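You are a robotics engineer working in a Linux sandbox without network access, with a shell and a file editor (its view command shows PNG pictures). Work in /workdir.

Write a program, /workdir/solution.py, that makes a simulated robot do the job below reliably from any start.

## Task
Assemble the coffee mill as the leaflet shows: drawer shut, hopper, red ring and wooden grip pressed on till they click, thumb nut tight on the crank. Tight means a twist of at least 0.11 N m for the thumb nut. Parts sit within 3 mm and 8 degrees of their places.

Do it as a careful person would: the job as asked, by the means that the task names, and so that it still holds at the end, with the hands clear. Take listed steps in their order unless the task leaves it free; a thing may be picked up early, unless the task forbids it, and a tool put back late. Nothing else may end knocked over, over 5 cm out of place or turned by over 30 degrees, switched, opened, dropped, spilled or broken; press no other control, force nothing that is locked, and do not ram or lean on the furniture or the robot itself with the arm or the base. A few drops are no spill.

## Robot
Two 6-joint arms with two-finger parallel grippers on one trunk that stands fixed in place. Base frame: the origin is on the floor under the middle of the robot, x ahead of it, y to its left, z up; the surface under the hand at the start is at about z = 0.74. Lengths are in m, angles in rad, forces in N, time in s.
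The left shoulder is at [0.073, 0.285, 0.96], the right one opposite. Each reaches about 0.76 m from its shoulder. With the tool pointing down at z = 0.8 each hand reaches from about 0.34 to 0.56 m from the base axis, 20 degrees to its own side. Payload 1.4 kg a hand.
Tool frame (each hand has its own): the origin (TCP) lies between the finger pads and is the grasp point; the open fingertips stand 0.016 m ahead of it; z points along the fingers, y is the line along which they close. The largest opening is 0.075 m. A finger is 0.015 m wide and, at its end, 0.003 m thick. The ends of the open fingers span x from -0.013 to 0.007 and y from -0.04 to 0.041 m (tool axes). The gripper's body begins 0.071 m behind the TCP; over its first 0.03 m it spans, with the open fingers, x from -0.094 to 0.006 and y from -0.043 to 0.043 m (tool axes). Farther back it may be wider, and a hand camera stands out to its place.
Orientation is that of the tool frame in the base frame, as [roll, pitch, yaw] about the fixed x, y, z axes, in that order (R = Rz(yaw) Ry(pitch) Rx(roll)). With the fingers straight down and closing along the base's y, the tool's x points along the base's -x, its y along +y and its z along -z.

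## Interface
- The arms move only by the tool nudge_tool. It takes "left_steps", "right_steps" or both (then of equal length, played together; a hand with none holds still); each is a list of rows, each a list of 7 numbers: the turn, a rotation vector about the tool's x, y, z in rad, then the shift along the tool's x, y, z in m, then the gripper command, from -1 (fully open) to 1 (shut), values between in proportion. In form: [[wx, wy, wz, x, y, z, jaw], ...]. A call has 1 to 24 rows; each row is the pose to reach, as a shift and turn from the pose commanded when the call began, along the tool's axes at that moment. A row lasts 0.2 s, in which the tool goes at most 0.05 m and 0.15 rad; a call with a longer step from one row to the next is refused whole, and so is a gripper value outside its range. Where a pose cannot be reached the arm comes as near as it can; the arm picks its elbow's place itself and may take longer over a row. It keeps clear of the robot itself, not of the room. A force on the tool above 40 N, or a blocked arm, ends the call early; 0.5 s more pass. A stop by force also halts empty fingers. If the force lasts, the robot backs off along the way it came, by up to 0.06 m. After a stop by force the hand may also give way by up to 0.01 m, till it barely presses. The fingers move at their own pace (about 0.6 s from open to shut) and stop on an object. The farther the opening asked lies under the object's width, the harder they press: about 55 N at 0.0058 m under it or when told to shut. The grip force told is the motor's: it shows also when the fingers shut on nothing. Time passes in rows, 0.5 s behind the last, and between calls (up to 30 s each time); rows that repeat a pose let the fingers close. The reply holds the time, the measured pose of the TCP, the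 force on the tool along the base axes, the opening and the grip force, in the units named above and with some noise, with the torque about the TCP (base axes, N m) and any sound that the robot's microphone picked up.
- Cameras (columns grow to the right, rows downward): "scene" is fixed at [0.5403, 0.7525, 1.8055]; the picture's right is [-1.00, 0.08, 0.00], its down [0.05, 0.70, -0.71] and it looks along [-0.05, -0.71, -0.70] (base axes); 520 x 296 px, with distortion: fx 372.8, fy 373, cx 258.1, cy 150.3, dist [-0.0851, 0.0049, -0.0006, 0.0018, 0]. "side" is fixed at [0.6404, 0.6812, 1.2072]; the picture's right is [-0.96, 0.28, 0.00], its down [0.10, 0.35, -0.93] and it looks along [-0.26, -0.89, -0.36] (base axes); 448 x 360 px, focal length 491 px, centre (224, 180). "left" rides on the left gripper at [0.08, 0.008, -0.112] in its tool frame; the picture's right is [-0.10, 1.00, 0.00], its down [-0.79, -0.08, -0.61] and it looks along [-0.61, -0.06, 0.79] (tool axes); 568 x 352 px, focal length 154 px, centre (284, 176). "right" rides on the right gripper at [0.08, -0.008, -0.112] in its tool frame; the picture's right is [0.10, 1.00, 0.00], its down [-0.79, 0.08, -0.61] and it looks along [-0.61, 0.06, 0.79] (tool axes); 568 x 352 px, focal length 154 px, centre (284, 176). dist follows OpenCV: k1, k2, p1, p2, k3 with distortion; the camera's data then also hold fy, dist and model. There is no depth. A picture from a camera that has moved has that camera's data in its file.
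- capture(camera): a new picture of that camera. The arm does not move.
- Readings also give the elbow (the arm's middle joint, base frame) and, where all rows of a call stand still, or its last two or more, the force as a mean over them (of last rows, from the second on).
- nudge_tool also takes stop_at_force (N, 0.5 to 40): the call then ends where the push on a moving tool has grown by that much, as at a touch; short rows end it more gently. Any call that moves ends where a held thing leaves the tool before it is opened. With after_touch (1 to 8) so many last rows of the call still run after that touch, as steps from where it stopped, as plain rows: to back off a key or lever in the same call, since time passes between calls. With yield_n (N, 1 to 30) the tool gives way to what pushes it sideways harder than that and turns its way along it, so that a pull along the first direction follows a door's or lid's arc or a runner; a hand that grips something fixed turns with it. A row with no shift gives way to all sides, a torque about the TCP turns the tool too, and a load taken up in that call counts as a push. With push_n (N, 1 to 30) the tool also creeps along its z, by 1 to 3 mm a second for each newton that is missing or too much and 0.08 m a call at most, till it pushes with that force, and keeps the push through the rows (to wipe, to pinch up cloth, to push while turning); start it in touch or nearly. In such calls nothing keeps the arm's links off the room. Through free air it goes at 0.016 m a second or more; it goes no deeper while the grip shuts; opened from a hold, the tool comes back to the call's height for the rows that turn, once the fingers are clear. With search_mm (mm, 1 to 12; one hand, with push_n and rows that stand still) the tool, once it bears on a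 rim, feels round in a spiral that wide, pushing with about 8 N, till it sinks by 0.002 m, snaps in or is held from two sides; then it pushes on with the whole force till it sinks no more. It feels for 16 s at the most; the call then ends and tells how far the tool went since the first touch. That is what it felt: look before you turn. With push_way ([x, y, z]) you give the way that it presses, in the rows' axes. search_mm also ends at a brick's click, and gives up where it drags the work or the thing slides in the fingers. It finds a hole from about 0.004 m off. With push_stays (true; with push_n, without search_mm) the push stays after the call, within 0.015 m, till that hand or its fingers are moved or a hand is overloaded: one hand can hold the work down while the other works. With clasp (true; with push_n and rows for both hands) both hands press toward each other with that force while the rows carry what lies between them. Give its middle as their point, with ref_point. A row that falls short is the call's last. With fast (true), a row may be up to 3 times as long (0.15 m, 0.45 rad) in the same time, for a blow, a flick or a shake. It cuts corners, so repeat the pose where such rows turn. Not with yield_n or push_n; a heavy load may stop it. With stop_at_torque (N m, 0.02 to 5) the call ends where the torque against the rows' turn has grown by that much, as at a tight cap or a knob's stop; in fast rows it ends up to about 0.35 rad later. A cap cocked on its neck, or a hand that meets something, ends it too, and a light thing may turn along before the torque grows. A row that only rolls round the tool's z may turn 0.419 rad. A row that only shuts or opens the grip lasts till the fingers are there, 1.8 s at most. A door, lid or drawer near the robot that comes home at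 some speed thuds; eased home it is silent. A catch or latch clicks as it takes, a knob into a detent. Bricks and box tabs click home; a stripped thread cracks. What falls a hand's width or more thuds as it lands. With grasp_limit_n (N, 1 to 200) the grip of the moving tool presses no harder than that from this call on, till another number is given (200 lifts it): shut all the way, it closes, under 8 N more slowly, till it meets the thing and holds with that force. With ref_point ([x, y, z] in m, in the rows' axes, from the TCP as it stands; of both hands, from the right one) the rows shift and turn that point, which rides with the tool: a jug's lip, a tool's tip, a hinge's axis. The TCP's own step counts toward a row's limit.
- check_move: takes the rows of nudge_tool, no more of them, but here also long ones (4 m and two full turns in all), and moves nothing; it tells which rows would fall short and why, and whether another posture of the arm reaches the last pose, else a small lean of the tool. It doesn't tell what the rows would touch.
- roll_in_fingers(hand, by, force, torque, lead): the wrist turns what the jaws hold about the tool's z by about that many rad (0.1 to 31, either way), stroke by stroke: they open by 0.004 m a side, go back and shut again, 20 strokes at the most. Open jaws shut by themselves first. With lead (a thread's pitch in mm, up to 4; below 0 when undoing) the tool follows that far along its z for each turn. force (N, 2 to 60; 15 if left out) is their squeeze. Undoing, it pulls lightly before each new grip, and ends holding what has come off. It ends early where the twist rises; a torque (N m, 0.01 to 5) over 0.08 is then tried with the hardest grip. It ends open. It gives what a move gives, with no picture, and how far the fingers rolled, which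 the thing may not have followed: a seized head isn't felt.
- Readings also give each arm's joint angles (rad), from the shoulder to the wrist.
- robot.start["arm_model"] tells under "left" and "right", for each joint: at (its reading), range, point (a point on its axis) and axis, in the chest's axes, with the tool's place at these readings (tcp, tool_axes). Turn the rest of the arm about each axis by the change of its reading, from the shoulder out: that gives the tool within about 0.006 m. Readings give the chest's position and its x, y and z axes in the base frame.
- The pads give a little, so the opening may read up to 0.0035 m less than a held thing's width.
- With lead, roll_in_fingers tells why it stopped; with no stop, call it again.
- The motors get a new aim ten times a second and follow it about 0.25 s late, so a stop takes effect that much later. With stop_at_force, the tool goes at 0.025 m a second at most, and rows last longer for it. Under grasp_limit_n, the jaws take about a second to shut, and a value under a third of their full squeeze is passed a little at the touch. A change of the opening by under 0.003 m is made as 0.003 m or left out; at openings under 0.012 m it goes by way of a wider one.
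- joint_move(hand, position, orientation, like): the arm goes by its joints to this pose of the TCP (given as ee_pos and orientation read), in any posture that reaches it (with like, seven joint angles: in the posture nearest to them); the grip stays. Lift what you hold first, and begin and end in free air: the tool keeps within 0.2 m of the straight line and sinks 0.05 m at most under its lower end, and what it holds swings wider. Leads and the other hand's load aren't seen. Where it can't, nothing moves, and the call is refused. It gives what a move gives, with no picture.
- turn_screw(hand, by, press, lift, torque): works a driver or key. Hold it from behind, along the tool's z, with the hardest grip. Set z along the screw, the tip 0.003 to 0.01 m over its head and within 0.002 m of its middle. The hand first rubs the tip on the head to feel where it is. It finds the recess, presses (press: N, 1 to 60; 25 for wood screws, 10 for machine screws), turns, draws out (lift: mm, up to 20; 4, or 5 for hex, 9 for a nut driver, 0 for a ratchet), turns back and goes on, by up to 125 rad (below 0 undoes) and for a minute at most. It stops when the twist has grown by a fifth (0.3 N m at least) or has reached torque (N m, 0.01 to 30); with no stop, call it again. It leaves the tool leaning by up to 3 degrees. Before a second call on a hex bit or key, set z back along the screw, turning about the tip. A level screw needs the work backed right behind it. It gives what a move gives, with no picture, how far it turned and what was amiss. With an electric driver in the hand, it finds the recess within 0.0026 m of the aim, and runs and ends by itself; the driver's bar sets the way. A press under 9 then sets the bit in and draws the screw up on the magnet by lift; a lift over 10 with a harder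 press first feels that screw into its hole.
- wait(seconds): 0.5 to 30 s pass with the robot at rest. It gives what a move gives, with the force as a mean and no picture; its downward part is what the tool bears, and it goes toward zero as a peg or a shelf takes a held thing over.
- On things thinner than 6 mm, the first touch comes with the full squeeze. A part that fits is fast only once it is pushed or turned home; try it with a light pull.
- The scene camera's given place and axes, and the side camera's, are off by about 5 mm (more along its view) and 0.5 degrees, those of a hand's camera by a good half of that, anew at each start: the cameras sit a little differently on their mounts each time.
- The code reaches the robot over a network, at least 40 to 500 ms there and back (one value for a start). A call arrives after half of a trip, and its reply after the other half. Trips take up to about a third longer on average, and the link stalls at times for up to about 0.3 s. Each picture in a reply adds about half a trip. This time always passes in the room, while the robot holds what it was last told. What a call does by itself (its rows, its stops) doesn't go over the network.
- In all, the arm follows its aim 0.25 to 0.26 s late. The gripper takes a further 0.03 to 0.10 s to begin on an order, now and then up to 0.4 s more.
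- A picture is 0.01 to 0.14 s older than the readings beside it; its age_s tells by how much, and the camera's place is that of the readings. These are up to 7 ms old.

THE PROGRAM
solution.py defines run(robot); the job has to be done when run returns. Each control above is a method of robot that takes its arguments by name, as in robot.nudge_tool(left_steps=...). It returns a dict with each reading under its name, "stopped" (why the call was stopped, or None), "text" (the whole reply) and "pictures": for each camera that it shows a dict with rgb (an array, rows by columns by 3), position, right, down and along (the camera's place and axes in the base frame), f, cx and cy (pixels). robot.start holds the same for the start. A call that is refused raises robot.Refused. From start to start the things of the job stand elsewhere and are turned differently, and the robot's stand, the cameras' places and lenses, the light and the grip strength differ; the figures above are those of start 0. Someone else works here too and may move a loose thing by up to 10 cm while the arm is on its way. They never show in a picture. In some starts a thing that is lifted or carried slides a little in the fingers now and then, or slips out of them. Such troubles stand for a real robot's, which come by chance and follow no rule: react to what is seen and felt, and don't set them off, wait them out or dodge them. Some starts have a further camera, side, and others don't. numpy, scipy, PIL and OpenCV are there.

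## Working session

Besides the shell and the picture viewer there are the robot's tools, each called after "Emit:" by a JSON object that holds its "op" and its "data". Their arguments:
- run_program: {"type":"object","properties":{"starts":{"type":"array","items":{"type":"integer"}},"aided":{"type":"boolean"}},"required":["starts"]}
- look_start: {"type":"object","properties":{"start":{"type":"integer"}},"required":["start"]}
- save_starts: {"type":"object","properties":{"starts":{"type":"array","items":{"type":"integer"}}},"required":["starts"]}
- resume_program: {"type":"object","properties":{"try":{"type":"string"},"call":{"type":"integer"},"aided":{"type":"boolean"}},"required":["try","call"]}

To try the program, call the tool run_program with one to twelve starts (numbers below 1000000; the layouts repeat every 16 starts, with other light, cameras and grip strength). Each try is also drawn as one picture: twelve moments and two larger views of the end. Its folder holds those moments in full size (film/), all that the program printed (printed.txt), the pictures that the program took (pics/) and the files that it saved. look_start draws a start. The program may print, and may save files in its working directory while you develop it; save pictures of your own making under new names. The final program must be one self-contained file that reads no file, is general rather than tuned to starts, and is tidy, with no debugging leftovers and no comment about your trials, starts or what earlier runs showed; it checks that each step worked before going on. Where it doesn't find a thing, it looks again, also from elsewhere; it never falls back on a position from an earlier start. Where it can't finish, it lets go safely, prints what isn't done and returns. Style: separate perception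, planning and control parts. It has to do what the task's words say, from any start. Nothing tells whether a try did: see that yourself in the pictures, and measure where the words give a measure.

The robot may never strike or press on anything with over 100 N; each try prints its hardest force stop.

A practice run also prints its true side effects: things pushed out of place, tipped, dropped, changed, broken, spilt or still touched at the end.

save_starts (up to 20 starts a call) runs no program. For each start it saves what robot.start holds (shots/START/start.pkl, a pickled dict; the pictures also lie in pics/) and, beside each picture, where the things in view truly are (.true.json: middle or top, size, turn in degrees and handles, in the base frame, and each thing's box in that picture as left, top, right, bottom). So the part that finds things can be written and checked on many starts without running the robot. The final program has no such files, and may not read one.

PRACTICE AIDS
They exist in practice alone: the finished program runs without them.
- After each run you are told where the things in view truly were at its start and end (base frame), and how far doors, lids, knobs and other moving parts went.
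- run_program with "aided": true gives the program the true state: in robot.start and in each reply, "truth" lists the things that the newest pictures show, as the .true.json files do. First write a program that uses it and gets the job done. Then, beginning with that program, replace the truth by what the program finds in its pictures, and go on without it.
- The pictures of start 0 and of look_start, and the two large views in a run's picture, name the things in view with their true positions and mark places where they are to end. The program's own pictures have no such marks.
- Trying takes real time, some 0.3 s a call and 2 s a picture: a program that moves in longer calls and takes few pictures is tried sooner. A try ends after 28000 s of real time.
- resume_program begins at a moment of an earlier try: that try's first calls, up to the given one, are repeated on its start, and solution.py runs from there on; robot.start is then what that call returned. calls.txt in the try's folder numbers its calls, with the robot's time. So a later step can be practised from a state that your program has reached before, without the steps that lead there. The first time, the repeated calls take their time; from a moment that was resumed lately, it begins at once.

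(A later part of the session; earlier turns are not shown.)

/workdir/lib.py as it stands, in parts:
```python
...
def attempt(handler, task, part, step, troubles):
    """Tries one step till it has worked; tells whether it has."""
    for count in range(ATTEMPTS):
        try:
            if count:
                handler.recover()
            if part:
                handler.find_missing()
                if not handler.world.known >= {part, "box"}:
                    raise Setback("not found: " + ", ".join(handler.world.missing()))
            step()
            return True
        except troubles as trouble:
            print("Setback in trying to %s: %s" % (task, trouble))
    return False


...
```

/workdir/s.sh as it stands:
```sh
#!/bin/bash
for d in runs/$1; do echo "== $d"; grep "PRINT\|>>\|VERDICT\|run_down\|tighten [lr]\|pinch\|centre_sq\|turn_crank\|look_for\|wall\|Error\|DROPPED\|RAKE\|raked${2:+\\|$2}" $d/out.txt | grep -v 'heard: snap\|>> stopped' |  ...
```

Emit:
{"op": "run_program", "data": {"starts": [99,51,35,19,3,24], "aided": true}}

```text
start 99: the program ran to its end; ended at 397 s after 178 calls; force stops 0; side effects: none; picture: runs/052_start99/film.png
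truly, at the start (base frame, m): mill box middle [0.625, 0.231, 0.788], turned 75.0 degrees; grounds drawer middle [0.351, 0.198, 0.762], turned -172.0 degrees; ring burr middle [0.456, 0.451, 0.75], turned 19.0 degrees; burr shaft middle [0.583, 0.477, 0.807], turned -115.0 degrees; crank middle [0.377, 0.06, 0.752], turned 30.0 degrees; bean hopper middle [0.759, -0.063, 0.77], turned 65.0 degrees; grind ring middle [0.525, 0.369, 0.747], turned -7.0 degrees; thumb nut middle [0.537, -0.051, 0.749], turned -166.0 degrees; wooden grip middle [0.513, -0.191, 0.758], turned -34.0 degrees; shaft block middle [0.583, 0.477, 0.751], turned -115.0 degrees
truly, at the end (base frame, m): mill box middle [0.308, -0.049, 0.788], turned 45.0 degrees; grounds drawer middle [0.351, 0.198, 0.762], turned -172.0 degrees; ring burr middle [0.456, 0.451, 0.75], turned 19.0 degrees; burr shaft middle [0.583, 0.477, 0.807], turned -115.0 degrees; crank middle [0.377, 0.06, 0.752], turned 30.0 degrees; bean hopper middle [0.462, -0.296, 0.77], turned -30.0 degrees; grind ring middle [0.525, 0.369, 0.747], turned -7.0 degrees; thumb nut middle [0.537, -0.051, 0.749], turned -166.0 degrees; wooden grip middle [0.513, -0.191, 0.758], turned -34.0 degrees; shaft block middle [0.583, 0.477, 0.751], turned -115.0 degrees

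start 51: the program ran to its end; ended at 490 s after 229 calls; force stops 0; side effects: none; picture: runs/052_start51/film.png
truly, at the start (base frame, m): mill box middle [0.625, 0.231, 0.788], turned 75.0 degrees; grounds drawer middle [0.351, 0.198, 0.762], turned -172.0 degrees; ring burr middle [0.456, 0.451, 0.75], turned 19.0 degrees; burr shaft middle [0.583, 0.477, 0.807], turned -115.0 degrees; crank middle [0.377, 0.06, 0.752], turned 30.0 degrees; bean hopper middle [0.759, -0.063, 0.77], turned 65.0 degrees; grind ring middle [0.525, 0.369, 0.747], turned -7.0 degrees; thumb nut middle [0.537, -0.051, 0.749], turned -166.0 degrees; wooden grip middle [0.513, -0.191, 0.758], turned -34.0 degrees; shaft block middle [0.583, 0.477, 0.751], turned -115.0 degrees
truly, at the end (base frame, m): mill box middle [0.303, -0.049, 0.788], turned 45.0 degrees; grounds drawer middle [0.351, 0.198, 0.762], turned -172.0 degrees; ring burr middle [0.456, 0.451, 0.75], turned 19.0 degrees; burr shaft middle [0.583, 0.477, 0.807], turned -115.0 degrees; crank middle [0.377, 0.06, 0.752], turned 30.0 degrees; bean hopper middle [0.395, -0.327, 0.77], turned -180.0 degrees; grind ring middle [0.525, 0.369, 0.747], turned -7.0 degrees; thumb nut middle [0.537, -0.051, 0.749], turned -166.0 degrees; wooden grip middle [0.513, -0.191, 0.758], turned -34.0 degrees; shaft block middle [0.583, 0.477, 0.751], turned -115.0 degrees

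start 35: the program ran to its end; ended at 388 s after 185 calls; force stops 0; side effects: none; picture: runs/052_start35/film.png
truly, at the start (base frame, m): mill box middle [0.625, 0.231, 0.788], turned 75.0 degrees; grounds drawer middle [0.351, 0.198, 0.762], turned -172.0 degrees; ring burr middle [0.456, 0.451, 0.75], turned 19.0 degrees; burr shaft middle [0.583, 0.477, 0.807], turned -115.0 degrees; crank middle [0.377, 0.06, 0.752], turned 30.0 degrees; bean hopper middle [0.759, -0.063, 0.77], turned 65.0 degrees; grind ring middle [0.525, 0.369, 0.747], turned -7.0 degrees; thumb nut middle [0.537, -0.051, 0.749], turned -166.0 degrees; wooden grip middle [0.513, -0.191, 0.758], turned -34.0 degrees; shaft block middle [0.583, 0.477, 0.751], turned -115.0 degrees
truly, at the end (base frame, m): mill box middle [0.299, -0.052, 0.788], turned 30.0 degrees; grounds drawer middle [0.351, 0.198, 0.762], turned -172.0 degrees; ring burr middle [0.456, 0.451, 0.75], turned 19.0 degrees; burr shaft middle [0.583, 0.477, 0.807], turned -115.0 degrees; crank middle [0.377, 0.06, 0.752], turned 30.0 degrees; bean hopper middle [0.419, -0.296, 0.77], turned -180.0 degrees; grind ring middle [0.525, 0.369, 0.747], turned -7.0 degrees; thumb nut middle [0.537, -0.051, 0.749], turned -166.0 degrees; wooden grip middle [0.513, -0.191, 0.758], turned -34.0 degrees; shaft block middle [0.583, 0.477, 0.751], turned -115.0 degrees

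start 19: the program ran to its end; ended at 580 s after 228 calls; force stops 0; side effects: none; picture: runs/052_start19/film.png
truly, at the start (base frame, m): mill box middle [0.625, 0.231, 0.788], turned 75.0 degrees; grounds drawer middle [0.351, 0.198, 0.762], turned -172.0 degrees; ring burr middle [0.456, 0.451, 0.75], turned 19.0 degrees; burr shaft middle [0.583, 0.477, 0.807], turned -115.0 degrees; crank middle [0.377, 0.06, 0.752], turned 30.0 degrees; bean hopper middle [0.759, -0.063, 0.77], turned 65.0 degrees; grind ring middle [0.525, 0.369, 0.747], turned -7.0 degrees; thumb nut middle [0.537, -0.051, 0.749], turned -166.0 degrees; wooden grip middle [0.513, -0.191, 0.758], turned -34.0 degrees
truly, at the end (base frame, m): mill box middle [0.305, -0.05, 0.788], turned 45.0 degrees; grounds drawer middle [0.351, 0.198, 0.762], turned -172.0 degrees; ring burr middle [0.456, 0.451, 0.75], turned 19.0 degrees; burr shaft middle [0.583, 0.477, 0.807], turned -115.0 degrees; crank middle [0.377, 0.06, 0.752], turned 30.0 degrees; bean hopper middle [0.424, -0.324, 0.77], turned 0.0 degrees; grind ring middle [0.525, 0.369, 0.747], turned -7.0 degrees; thumb nut middle [0.537, -0.051, 0.749], turned -166.0 degrees; wooden grip middle [0.513, -0.191, 0.758], turned -34.0 degrees; shaft block middle [0.583, 0.477, 0.751], turned -115.0 degrees

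start 3: the program ran to its end; ended at 406 s after 186 calls; force stops 0; side effects: none; picture: runs/052_start3/film.png
truly, at the start (base frame, m): mill box middle [0.625, 0.231, 0.788], turned 75.0 degrees; grounds drawer middle [0.351, 0.198, 0.762], turned -172.0 degrees; ring burr middle [0.456, 0.451, 0.75], turned 19.0 degrees; burr shaft middle [0.583, 0.477, 0.807], turned -115.0 degrees; crank middle [0.377, 0.06, 0.752], turned 30.0 degrees; bean hopper middle [0.759, -0.063, 0.77], turned 65.0 degrees; grind ring middle [0.525, 0.369, 0.747], turned -7.0 degrees; thumb nut middle [0.537, -0.051, 0.749], turned -166.0 degrees; wooden grip middle [0.513, -0.191, 0.758], turned -34.0 degrees
truly, at the end (base frame, m): mill box middle [0.304, -0.055, 0.788], turned 45.0 degrees; grounds drawer middle [0.351, 0.198, 0.762], turned -172.0 degrees; ring burr middle [0.456, 0.451, 0.75], turned 19.0 degrees; burr shaft middle [0.583, 0.477, 0.807], turned -115.0 degrees; crank middle [0.377, 0.06, 0.752], turned 30.0 degrees; bean hopper middle [0.364, -0.239, 0.77], turned -150.0 degrees; grind ring middle [0.525, 0.369, 0.747], turned -7.0 degrees; thumb nut middle [0.537, -0.051, 0.749], turned -166.0 degrees; wooden grip middle [0.513, -0.191, 0.758], turned -34.0 degrees; shaft block middle [0.583, 0.477, 0.751], turned -115.0 degrees

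start 24: the program ran to its end; ended at 546 s after 231 calls; force stops 0; side effects: none; picture: runs/052_start24/film.png
truly, at the start (base frame, m): mill box middle [0.637, 0.136, 0.788], turned 117.0 degrees; grounds drawer middle [0.378, 0.17, 0.762], turned -179.0 degrees; ring burr middle [0.417, 0.397, 0.75], turned -132.0 degrees; burr shaft middle [0.67, 0.292, 0.807], turned -82.0 degrees; crank middle [0.379, -0.004, 0.752], turned 103.0 degrees; bean hopper middle [0.515, -0.042, 0.77], turned -45.0 degrees; grind ring middle [0.509, 0.159, 0.747], turned 137.0 degrees; thumb nut middle [0.609, -0.173, 0.749], turned -37.0 degrees; wooden grip middle [0.391, -0.12, 0.758], turned 161.0 degrees
truly, at the end (base frame, m): mill box middle [0.303, 0.0, 0.788], turned 120.0 degrees; grounds drawer middle [0.378, 0.17, 0.762], turned -179.0 degrees; ring burr middle [0.417, 0.397, 0.75], turned -132.0 degrees; burr shaft middle [0.67, 0.292, 0.807], turned -82.0 degrees; crank middle [0.452, -0.266, 0.752], turned 0.0 degrees; bean hopper middle [0.454, -0.447, 0.77], turned -30.0 degrees; grind ring middle [0.509, 0.159, 0.747], turned 137.0 degrees; thumb nut middle [0.609, -0.173, 0.749], turned -37.0 degrees; shaft block middle [0.67, 0.292, 0.751], turned -82.0 degrees
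```

```bash
cd /workdir; for d in runs/052_*; do echo == $d; grep "PRINT\|PICK hop\|lifted.*hop\|DROPPED\|RIGHTED\|BEHIND\|flip\|CANNOT\|Error\|RAKE" $d/out.txt | sed 's/  */ /g; s/PRINT //; s/Setback in trying to/!!/; s/; the commanded.*//; s/hopper //; s/ goal.*//; s/e-t //' | cut -c1-120; done
```

```text
== runs/052_start19
 51 PICK right cost 8.0 tilt 0 width 4 from [759.4 -69.7]
 52 BEHIND [-0.6 -0.4 0.7]
 65 !! right hopper: stopped in row 5 (right hand): the held thing left the tool
 77 flip [0:318 0:319 74:-32 74:-42 180:-13] [-1.7 -8.7 0.8] yaw -0 tilt 0/0 foot 0
 77 PICK right cost 3.4 tilt 60 width 17 from [736.3 -89.7]
 90 !! right hopper: stopped in row 5 (right hand): the held thing left the tool
102 flip [0:313 0:313 74:-48 74:-52 180:-26] [-1.5 -6.2 0.9] yaw -0 tilt 0/0 foot 0
102 PICK right cost 1.6 tilt 57 width 17 from [721.5 -97.2]
116 lifted w 16.5 [-1.4 -7.3 2.2] yaw -0 tilt 1/1 foot 34
125 PICK right cost 0.0 tilt 12 width 17 from [ 512.1 -389. ]
138 lifted w 16.6 [-1.5 -6.3 1.1] yaw 0 tilt 1/0 foot 35
138 RIGHTED [-1.5 -6.3 1.1] yaw 0 tilt 1/0 foot 35
138 PICK right cost 0.1 tilt 12 width 17 from [ 509.3 -389.3]
138 lifted w 16.6 [-1.5 -6.3 1.1] yaw 0 tilt 1/0 foot 35
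146 PICK right cost 1.0 tilt -19 width 17 from [ 479.6 -389.4]
157 lifted w 16.5 [-1.1 -6.3 0.4] yaw 0 tilt 1/0 foot 38
169 DROPPED [-3.2 -6. 0. ] yaw -2 tilt 74/74 foot -13
177 flip [73:234 74:-81 0:-80 73:232 74:-83 180:-48] [-2.4 -5.3 0.5] yaw -2 tilt 73/74 foot -13
177 CANNOT TOPPLE hopper
177 PICK right cost 0.7 tilt 46 width 17 from [ 367.3 -345.5]
188 lifted w 16.5 [-2.5 -6. -0.2] yaw -2 tilt 75/74 foot 22
206 flip [0:335 0:334 74:-55 74:-53 180:-11] [-2.6 -5.3 0.7] yaw -1 tilt 0/0 foot 0
206 PICK right cost 0.0 tilt 12 width 17 from [ 420.4 -361.3]
218 lifted w 16.6 [-1.7 -5.9 0.8] yaw -0 tilt 0/0 foot 38
218 RIGHTED [-1.7 -5.9 0.8] yaw -0 tilt 0/0 foot 38
218 PICK right cost 0.1 tilt 12 width 17 from [ 418.2 -360.9]
218 lifted w 16.6 [-1.7 -5.9 0.8] yaw -0 tilt 0/0 foot 38
== runs/052_start24
 72 PICK right cost 2.5 tilt 52 width 17 from [514.4 -44.4]
 89 lifted w 16.6 [-2. -1.3 1.2] yaw 0 tilt 0/1 foot 37
101 DROPPED [-1.4 -2.7 1. ] yaw 0 tilt 74/74 foot -14
109 flip [73:315 74:-50 0:-25 74:315 74:-44 180:-11] [-1.5 -2. 0.8] yaw 0 tilt 74/74 foot -14
109 CANNOT TOPPLE hopper
109 PICK right cost 1.1 tilt -18 width 17 from [535.9 -72. ]
122 lifted w 16.6 [-1.9 -2.7 0.4] yaw 1 tilt 72/73 foot 22
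123 !! right hopper: stopped in row 8 (right hand): the held thing left the tool
135 flip [180:165 0:-75 74:-64 74:-67 180:167] [-2.7 -2.2 0.1] yaw 61 tilt 180/180 foot 0
135 PICK right cost 5.9 tilt 51 width 60 from [ 338.3 -141.2]
140 !! right hopper: the grip isn't where it was
149 flip [0:85 0:-9 80:-11 80:-11] grip [-2.8 -2.8 0.3] yaw 0 tilt 0/0 foot 0
149 PICK right cost 5.9 tilt 46 width 60 from [ 338.7 -141.9]
160 lifted w 60.3 [-1. -3.9 0.6] yaw 63 tilt 178/180 foot 37
178 flip [74:261 74:-63 0:-48 74:264 74:-67 180:-53] [-2.9 -3.1 0. ] yaw 0 tilt 74/74 foot -29
178 PICK right cost 1.9 tilt 52 width 17 from [ 442.8 -439.5]
178 BEHIND [-0. -0.3 1. ]
189 lifted w 17.4 [-3.6 -1.9 -0.1] yaw 36 tilt 73/74 foot 14
207 flip [0:328 0:328 74:-57 74:-63 180:-37] [-3.4 -3.2 0.8] yaw 0 tilt 0/0 foot 0
207 PICK right cost 0.0 tilt 12 width 17 from [ 410.6 -449.2]
221 lifted w 16.6 [-2.6 -3.4 1. ] yaw 0 tilt 0/0 foot 39
221 RIGHTED [-2.6 -3.4 1. ] yaw 0 tilt 0/0 foot 39
221 PICK right cost 0.1 tilt 12 width 17 from [ 409.4 -449.4]
221 lifted w 16.6 [-2.6 -3.4 1. ] yaw 0 tilt 0/0 foot 39
== runs/052_start3
 52 PICK right cost 7.5 tilt 0 width 4 from [760.3 -61.7]
 53 BEHIND [-0.7 -0.1 0.7]
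 66 lifted w 4.9 [-0.8 0.1 -1.2] yaw -1 tilt 5/5 foot 45
 76 PICK right cost 0.0 tilt 12 width 17 from [ 421.2 -270.7]
 88 lifted w 16.4 [-1.9 1.1 0.5] yaw 0 tilt 0/0 foot 38
 88 RIGHTED [-1.9 1.1 0.5] yaw 0 tilt 0/0 foot 38
 88 PICK right cost 0.1 tilt 12 width 17 from [ 419.9 -269.9]
 88 lifted w 16.4 [-1.9 1.1 0.5] yaw 0 tilt 0/0 foot 38
 96 PICK right cost 1.6 tilt 58 width 17 from [ 392.1 -240.6]
107 lifted w 16.4 [-2.8 0.8 0.6] yaw 0 tilt 0/0 foot 39
119 DROPPED [ 1.2 -1.2 0. ] yaw -19 tilt 74/74 foot -18
135 flip [74:325 74:-41 0:-77 74:325 74:-43 180:-36] [-2.1 1.3 0.2] yaw 1 tilt 74/74 foot -18
135 CANNOT TOPPLE hopper
135 PICK right cost 1.0 tilt -24 width 17 from [ 402.5 -213.7]
146 lifted w 16.4 [-1.9 -0. 0.5] yaw 1 tilt 72/71 foot 19
165 flip [0:337 0:338 74:-26 74:-44 180:-24] [-2.7 -0.8 0.8] yaw -0 tilt 0/0 foot 0
165 PICK right cost 0.0 tilt 12 width 17 from [ 363.3 -273.8]
176 lifted w 16.4 [-2.8 1. 0.3] yaw -0 tilt 0/0 foot 39
176 RIGHTED [-2.8 1. 0.3] yaw -0 tilt 0/0 foot 39
176 PICK right cost 0.1 tilt 12 width 17 from [ 361.1 -273. ]
176 lifted w 16.4 [-2.8 1. 0.3] yaw -0 tilt 0/0 foot 39
== runs/052_start35
 50 PICK right cost 8.0 tilt 0 width 4 from [765. -65.1]
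 51 BEHIND [-0.7 -0.1 0.7]
 64 lifted w 4.8 [ 4.5 -3.4 1.8] yaw -0 tilt 6/6 foot 31
 74 PICK right cost 0.1 tilt 12 width 17 from [ 422.3 -270.3]
 87 lifted w 16.5 [ 2.9 -3.1 0.1] yaw -0 tilt 1/1 foot 38
 87 RIGHTED [ 2.9 -3.1 0.1] yaw -0 tilt 1/1 foot 38
 87 PICK right cost 0.1 tilt 12 width 17 from [ 419.6 -269. ]
 87 lifted w 16.5 [ 2.9 -3.1 0.1] yaw -0 tilt 1/1 foot 38
 95 PICK right cost 1.6 tilt 58 width 17 from [ 391.5 -239.5]
106 lifted w 16.7 [ 1.3 -2.3 0.6] yaw 0 tilt 0/0 foot 38
117 DROPPED [ 2.4 -1.4 1. ] yaw 0 tilt 74/74 foot -14
133 flip [74:282 74:-58 0:-66 74:283 74:-59 180:-31] [ 1.7 -2.4 0.2] yaw 1 tilt 74/74 foot -14
133 CANNOT TOPPLE hopper
133 PICK right cost 0.9 tilt -18 width 17 from [ 404.5 -214.8]
145 lifted w 16.5 [ 3.2 -3. -0.6] yaw -0 tilt 73/74 foot 25
164 flip [0:292 0:292 74:-59 74:-43 180:-39] [ 1.9 -3.6 0.8] yaw 0 tilt 0/0 foot 0
164 PICK right cost 0.0 tilt 12 width 17 from [ 388.9 -299.6]
175 lifted w 16.5 [ 0.9 -3.3 0.3] yaw 0 tilt 0/0 foot 38
175 RIGHTED [ 0.9 -3.3 0.3] yaw 0 tilt 0/0 foot 38
175 PICK right cost 0.1 tilt 12 width 17 from [ 385.8 -299.3]
175 lifted w 16.5 [ 0.9 -3.3 0.3] yaw 0 tilt 0/0 foot 38
== runs/052_start51
 41 !! stand: stopped in row 6 (left hand): the held thing left the tool
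 54 !! stand: the box isn't where it was
 78 PICK right cost 7.6 tilt 0 width 4 from [757.7 -66. ]
 79 BEHIND [-0.7 -0.1 0.7]
 94 lifted w 3.9 [-2.8 -3.6 2.3] yaw 0 tilt 1/1 foot 31
105 PICK right cost 0.1 tilt 12 width 17 from [ 421.9 -270.5]
117 lifted w 16.5 [-4.3 -3.4 0. ] yaw -0 tilt 0/0 foot 37
117 RIGHTED [-4.3 -3.4 0. ] yaw -0 tilt 0/0 foot 37
117 PICK right cost 0.1 tilt 12 width 17 from [ 420.7 -269.4]
117 lifted w 16.5 [-4.3 -3.4 0. ] yaw -0 tilt 0/0 foot 37
125 PICK right cost 1.6 tilt 58 width 17 from [ 390.6 -239.6]
135 lifted w 16.7 [-4. -2.8 0.5] yaw 0 tilt 1/0 foot 38
147 DROPPED [-4.8 -4.7 0. ] yaw 0 tilt 74/74 foot -13
155 flip [74:318 74:-44 0:-61 74:317 74:-45 180:-27] [-3.5 -2.3 0.1] yaw 1 tilt 74/74 foot -13
155 CANNOT TOPPLE hopper
155 PICK right cost 0.9 tilt -12 width 17 from [ 407.3 -211.7]
167 lifted w 16.5 [-3.1 -2.8 0. ] yaw 1 tilt 73/73 foot 25
185 flip [0:330 0:330 74:-23 74:-49 180:-32] [-4.7 -3.7 0.8] yaw -0 tilt 0/0 foot 0
185 PICK right cost 0.0 tilt 12 width 17 from [ 421.3 -298.7]
196 lifted w 16.7 [-3.7 -3.2 0.7] yaw 0 tilt 0/0 foot 38
196 RIGHTED [-3.7 -3.2 0.7] yaw 0 tilt 0/0 foot 38
196 PICK right cost 0.1 tilt 12 width 17 from [ 420.1 -298.2]
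196 lifted w 16.7 [-3.7 -3.2 0.7] yaw 0 tilt 0/0 foot 38
197 !! right hopper: stopped in row 6 (right hand): the held thing left the tool
209 flip [0:345 0:346 74:-12 74:-61 180:-23] [-3.9 -3.1 0.7] yaw 0 tilt 0/0 foot 0
209 PICK right cost 0.0 tilt 12 width 17 from [ 422.1 -318.1]
220 lifted w 16.5 [-4.7 -3.6 0.7] yaw 0 tilt 0/0 foot 39
220 RIGHTED [-4.7 -3.6 0.7] yaw 0 tilt 0/0 foot 39
220 PICK right cost 0.1 tilt 12 width 17 from [ 420.3 -318.5]
220 lifted w 16.5 [-4.7 -3.6 0.7] yaw 0 tilt 0/0 foot 39
== runs/052_start99
 51 PICK right cost 8.0 tilt 0 width 4 from [752.9 -69.5]
 52 BEHIND [-0.6 -0.4 0.7]
 66 lifted w 4.8 [-5.4 -9.3 3.1] yaw -1 tilt 7/7 foot 30
 76 PICK right cost 0.0 tilt 12 width 17 from [ 510.8 -359.1]
 88 lifted w 16.4 [-8.4 -5.2 1.3] yaw 0 tilt 0/0 foot 36
 88 RIGHTED [-8.4 -5.2 1.3] yaw 0 tilt 0/0 foot 36
 88 PICK right cost 0.1 tilt 12 width 17 from [ 508.4 -360.2]
 88 lifted w 16.4 [-8.4 -5.2 1.3] yaw 0 tilt 0/0 foot 36
 97 PICK right cost 1.1 tilt -19 width 17 from [ 540.7 -391.6]
108 lifted w 16.4 [-8.3 -5.7 1. ] yaw 0 tilt 1/0 foot 37
120 DROPPED [-9. -4.3 0. ] yaw 0 tilt 74/74 foot -13
128 flip [73:237 74:-98 0:-67 74:248 74:-97 180:-47] [-9.1 -3.5 0. ] yaw 1 tilt 74/74 foot -13
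128 CANNOT TOPPLE hopper
128 PICK right cost 0.8 tilt 48 width 17 from [ 331.4 -299.5]
139 lifted w 16.4 [-10.2 -4.4 0.6] yaw -1 tilt 75/74 foot 23
157 flip [0:323 0:323 74:-50 74:-57 180:-28] [-9. -5.6 0.7] yaw -0 tilt 0/0 foot 0
157 PICK right cost 0.0 tilt 12 width 17 from [ 449. -300.6]
168 lifted w 16.4 [-8.9 -5.2 0.8] yaw 0 tilt 0/0 foot 37
168 RIGHTED [-8.9 -5.2 0.8] yaw 0 tilt 0/0 foot 37
168 PICK right cost 0.1 tilt 12 width 17 from [ 449. -301.2]
168 lifted w 16.4 [-8.9 -5.2 0.8] yaw 0 tilt 0/0 foot 37
```

```bash
cd /workdir && ls && ls src exp v && cat build.sh && wc -l src/*.py
```

```text
armfit.py
ba.py
ba2.py
build.sh
c.py
d4.sh
dry.py
dry2.py
dry3.py
dry4.py
dry5.py
dryall.sh
ed.py
exp
fingerfit.py
hd.py
l.sh
lg.py
lg2.py
lib.py
log.pkl
mk.sh
mkres.py
modelfit.py
mont.py
n.sh
o.sh
old
out.txt
par.json
pc.py
pics
pm.py
runs
s.sh
sh1.sh
shape.json
shapes.tpl
shots
solution.py
src
src_027
src_036
src_040
src_041
src_044
src_046
src_051
src_v1
start0
sub.py
t1.py
t10.py
t11.py
t12.py
t13.py
t14.py
t15.py
t16.py
t17.py
t18.py
t19.py
t2.py
t20.py
t21.py
t22.py
t23.py
t24.py
t25.py
t26.py
t27.py
t3.py
t30.py
t31.py
t32.py
t33.py
t34.py
t35.py
t36.py
t37.py
t38.py
t39.py
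t4.py
t40.py
t41.py
t42.py
t43.py
t44.py
t45.py
t5.py
t6.py
t7.py
t8.py
t9.py
top.py
tp.py
tr.py
v
wrap.py
exp:
base.py
dbg.py
drop.py
e1.py
e2.py
e3.py
e4.py
e5.py
layouts.py
m1.py
m2.py
m3.py
m4.py
p0.py
p1.py
res.py
res14.py
s1.py
topple.py
wr.py
x1.py
x10.py
x11.py
x12.py
x13.py
x2.py
x3.py
x5.py
x6.py
x7.py
x8.py
x9.py

src:
a_geometry.py
b_shapes.py
c_tracking.py
d_finding.py
e_planning.py
f_control.py
g_handling.py
h_assembly.py

v:
1.txt
2.txt
a.png
a.txt
all_scene.png
all_side.png
b.png
b.txt
before_wrap.py
c.png
dark.pkl
dry0.txt
dry1.txt
dry10.txt
dry11.txt
dry12.txt
dry13.txt
dry14.txt
dry15.txt
dry2.txt
dry3.txt
dry4.txt
dry5.txt
dry6.txt
dry7.txt
dry8.txt
dry9.txt
dry_burr.txt
dry_crank.txt
dry_grip.txt
dry_hopper.txt
dry_nut.txt
dry_ring.txt
dry_shaft.txt
final_041.py
final_044.py
final_046.py
final_051.py
m.png
m2.png
o1.txt
o2.txt
table16.png
table17.png
table18.png
table19.png
table20.png
table21.png
table22.png
table23.png
table24.png
table25.png
table26.png
table27.png
tables.png
top.png
top_burr.txt
top_grip.txt
top_hopper.txt
top_nut.txt
top_ring.txt
top_shaft.txt
tw.pkl
world16.pkl
world17.pkl
world18.pkl
world19.pkl
world20.pkl
world21.pkl
world22.pkl
world23.pkl
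world24.pkl
world25.pkl
world26.pkl
world27.pkl
#!/bin/bash
# usage: build.sh [extra files...]  -> solution.py (and lib.py without the extras)
cat src/[a-z]_*.py > lib.py
cat lib.py "$@" > solution.py
   383 src/a_geometry.py
   120 src/b_shapes.py
   476 src/c_tracking.py
   418 src/d_finding.py
   425 src/e_planning.py
   130 src/f_control.py
   370 src/g_handling.py
   553 src/h_assembly.py
  2875 total
```

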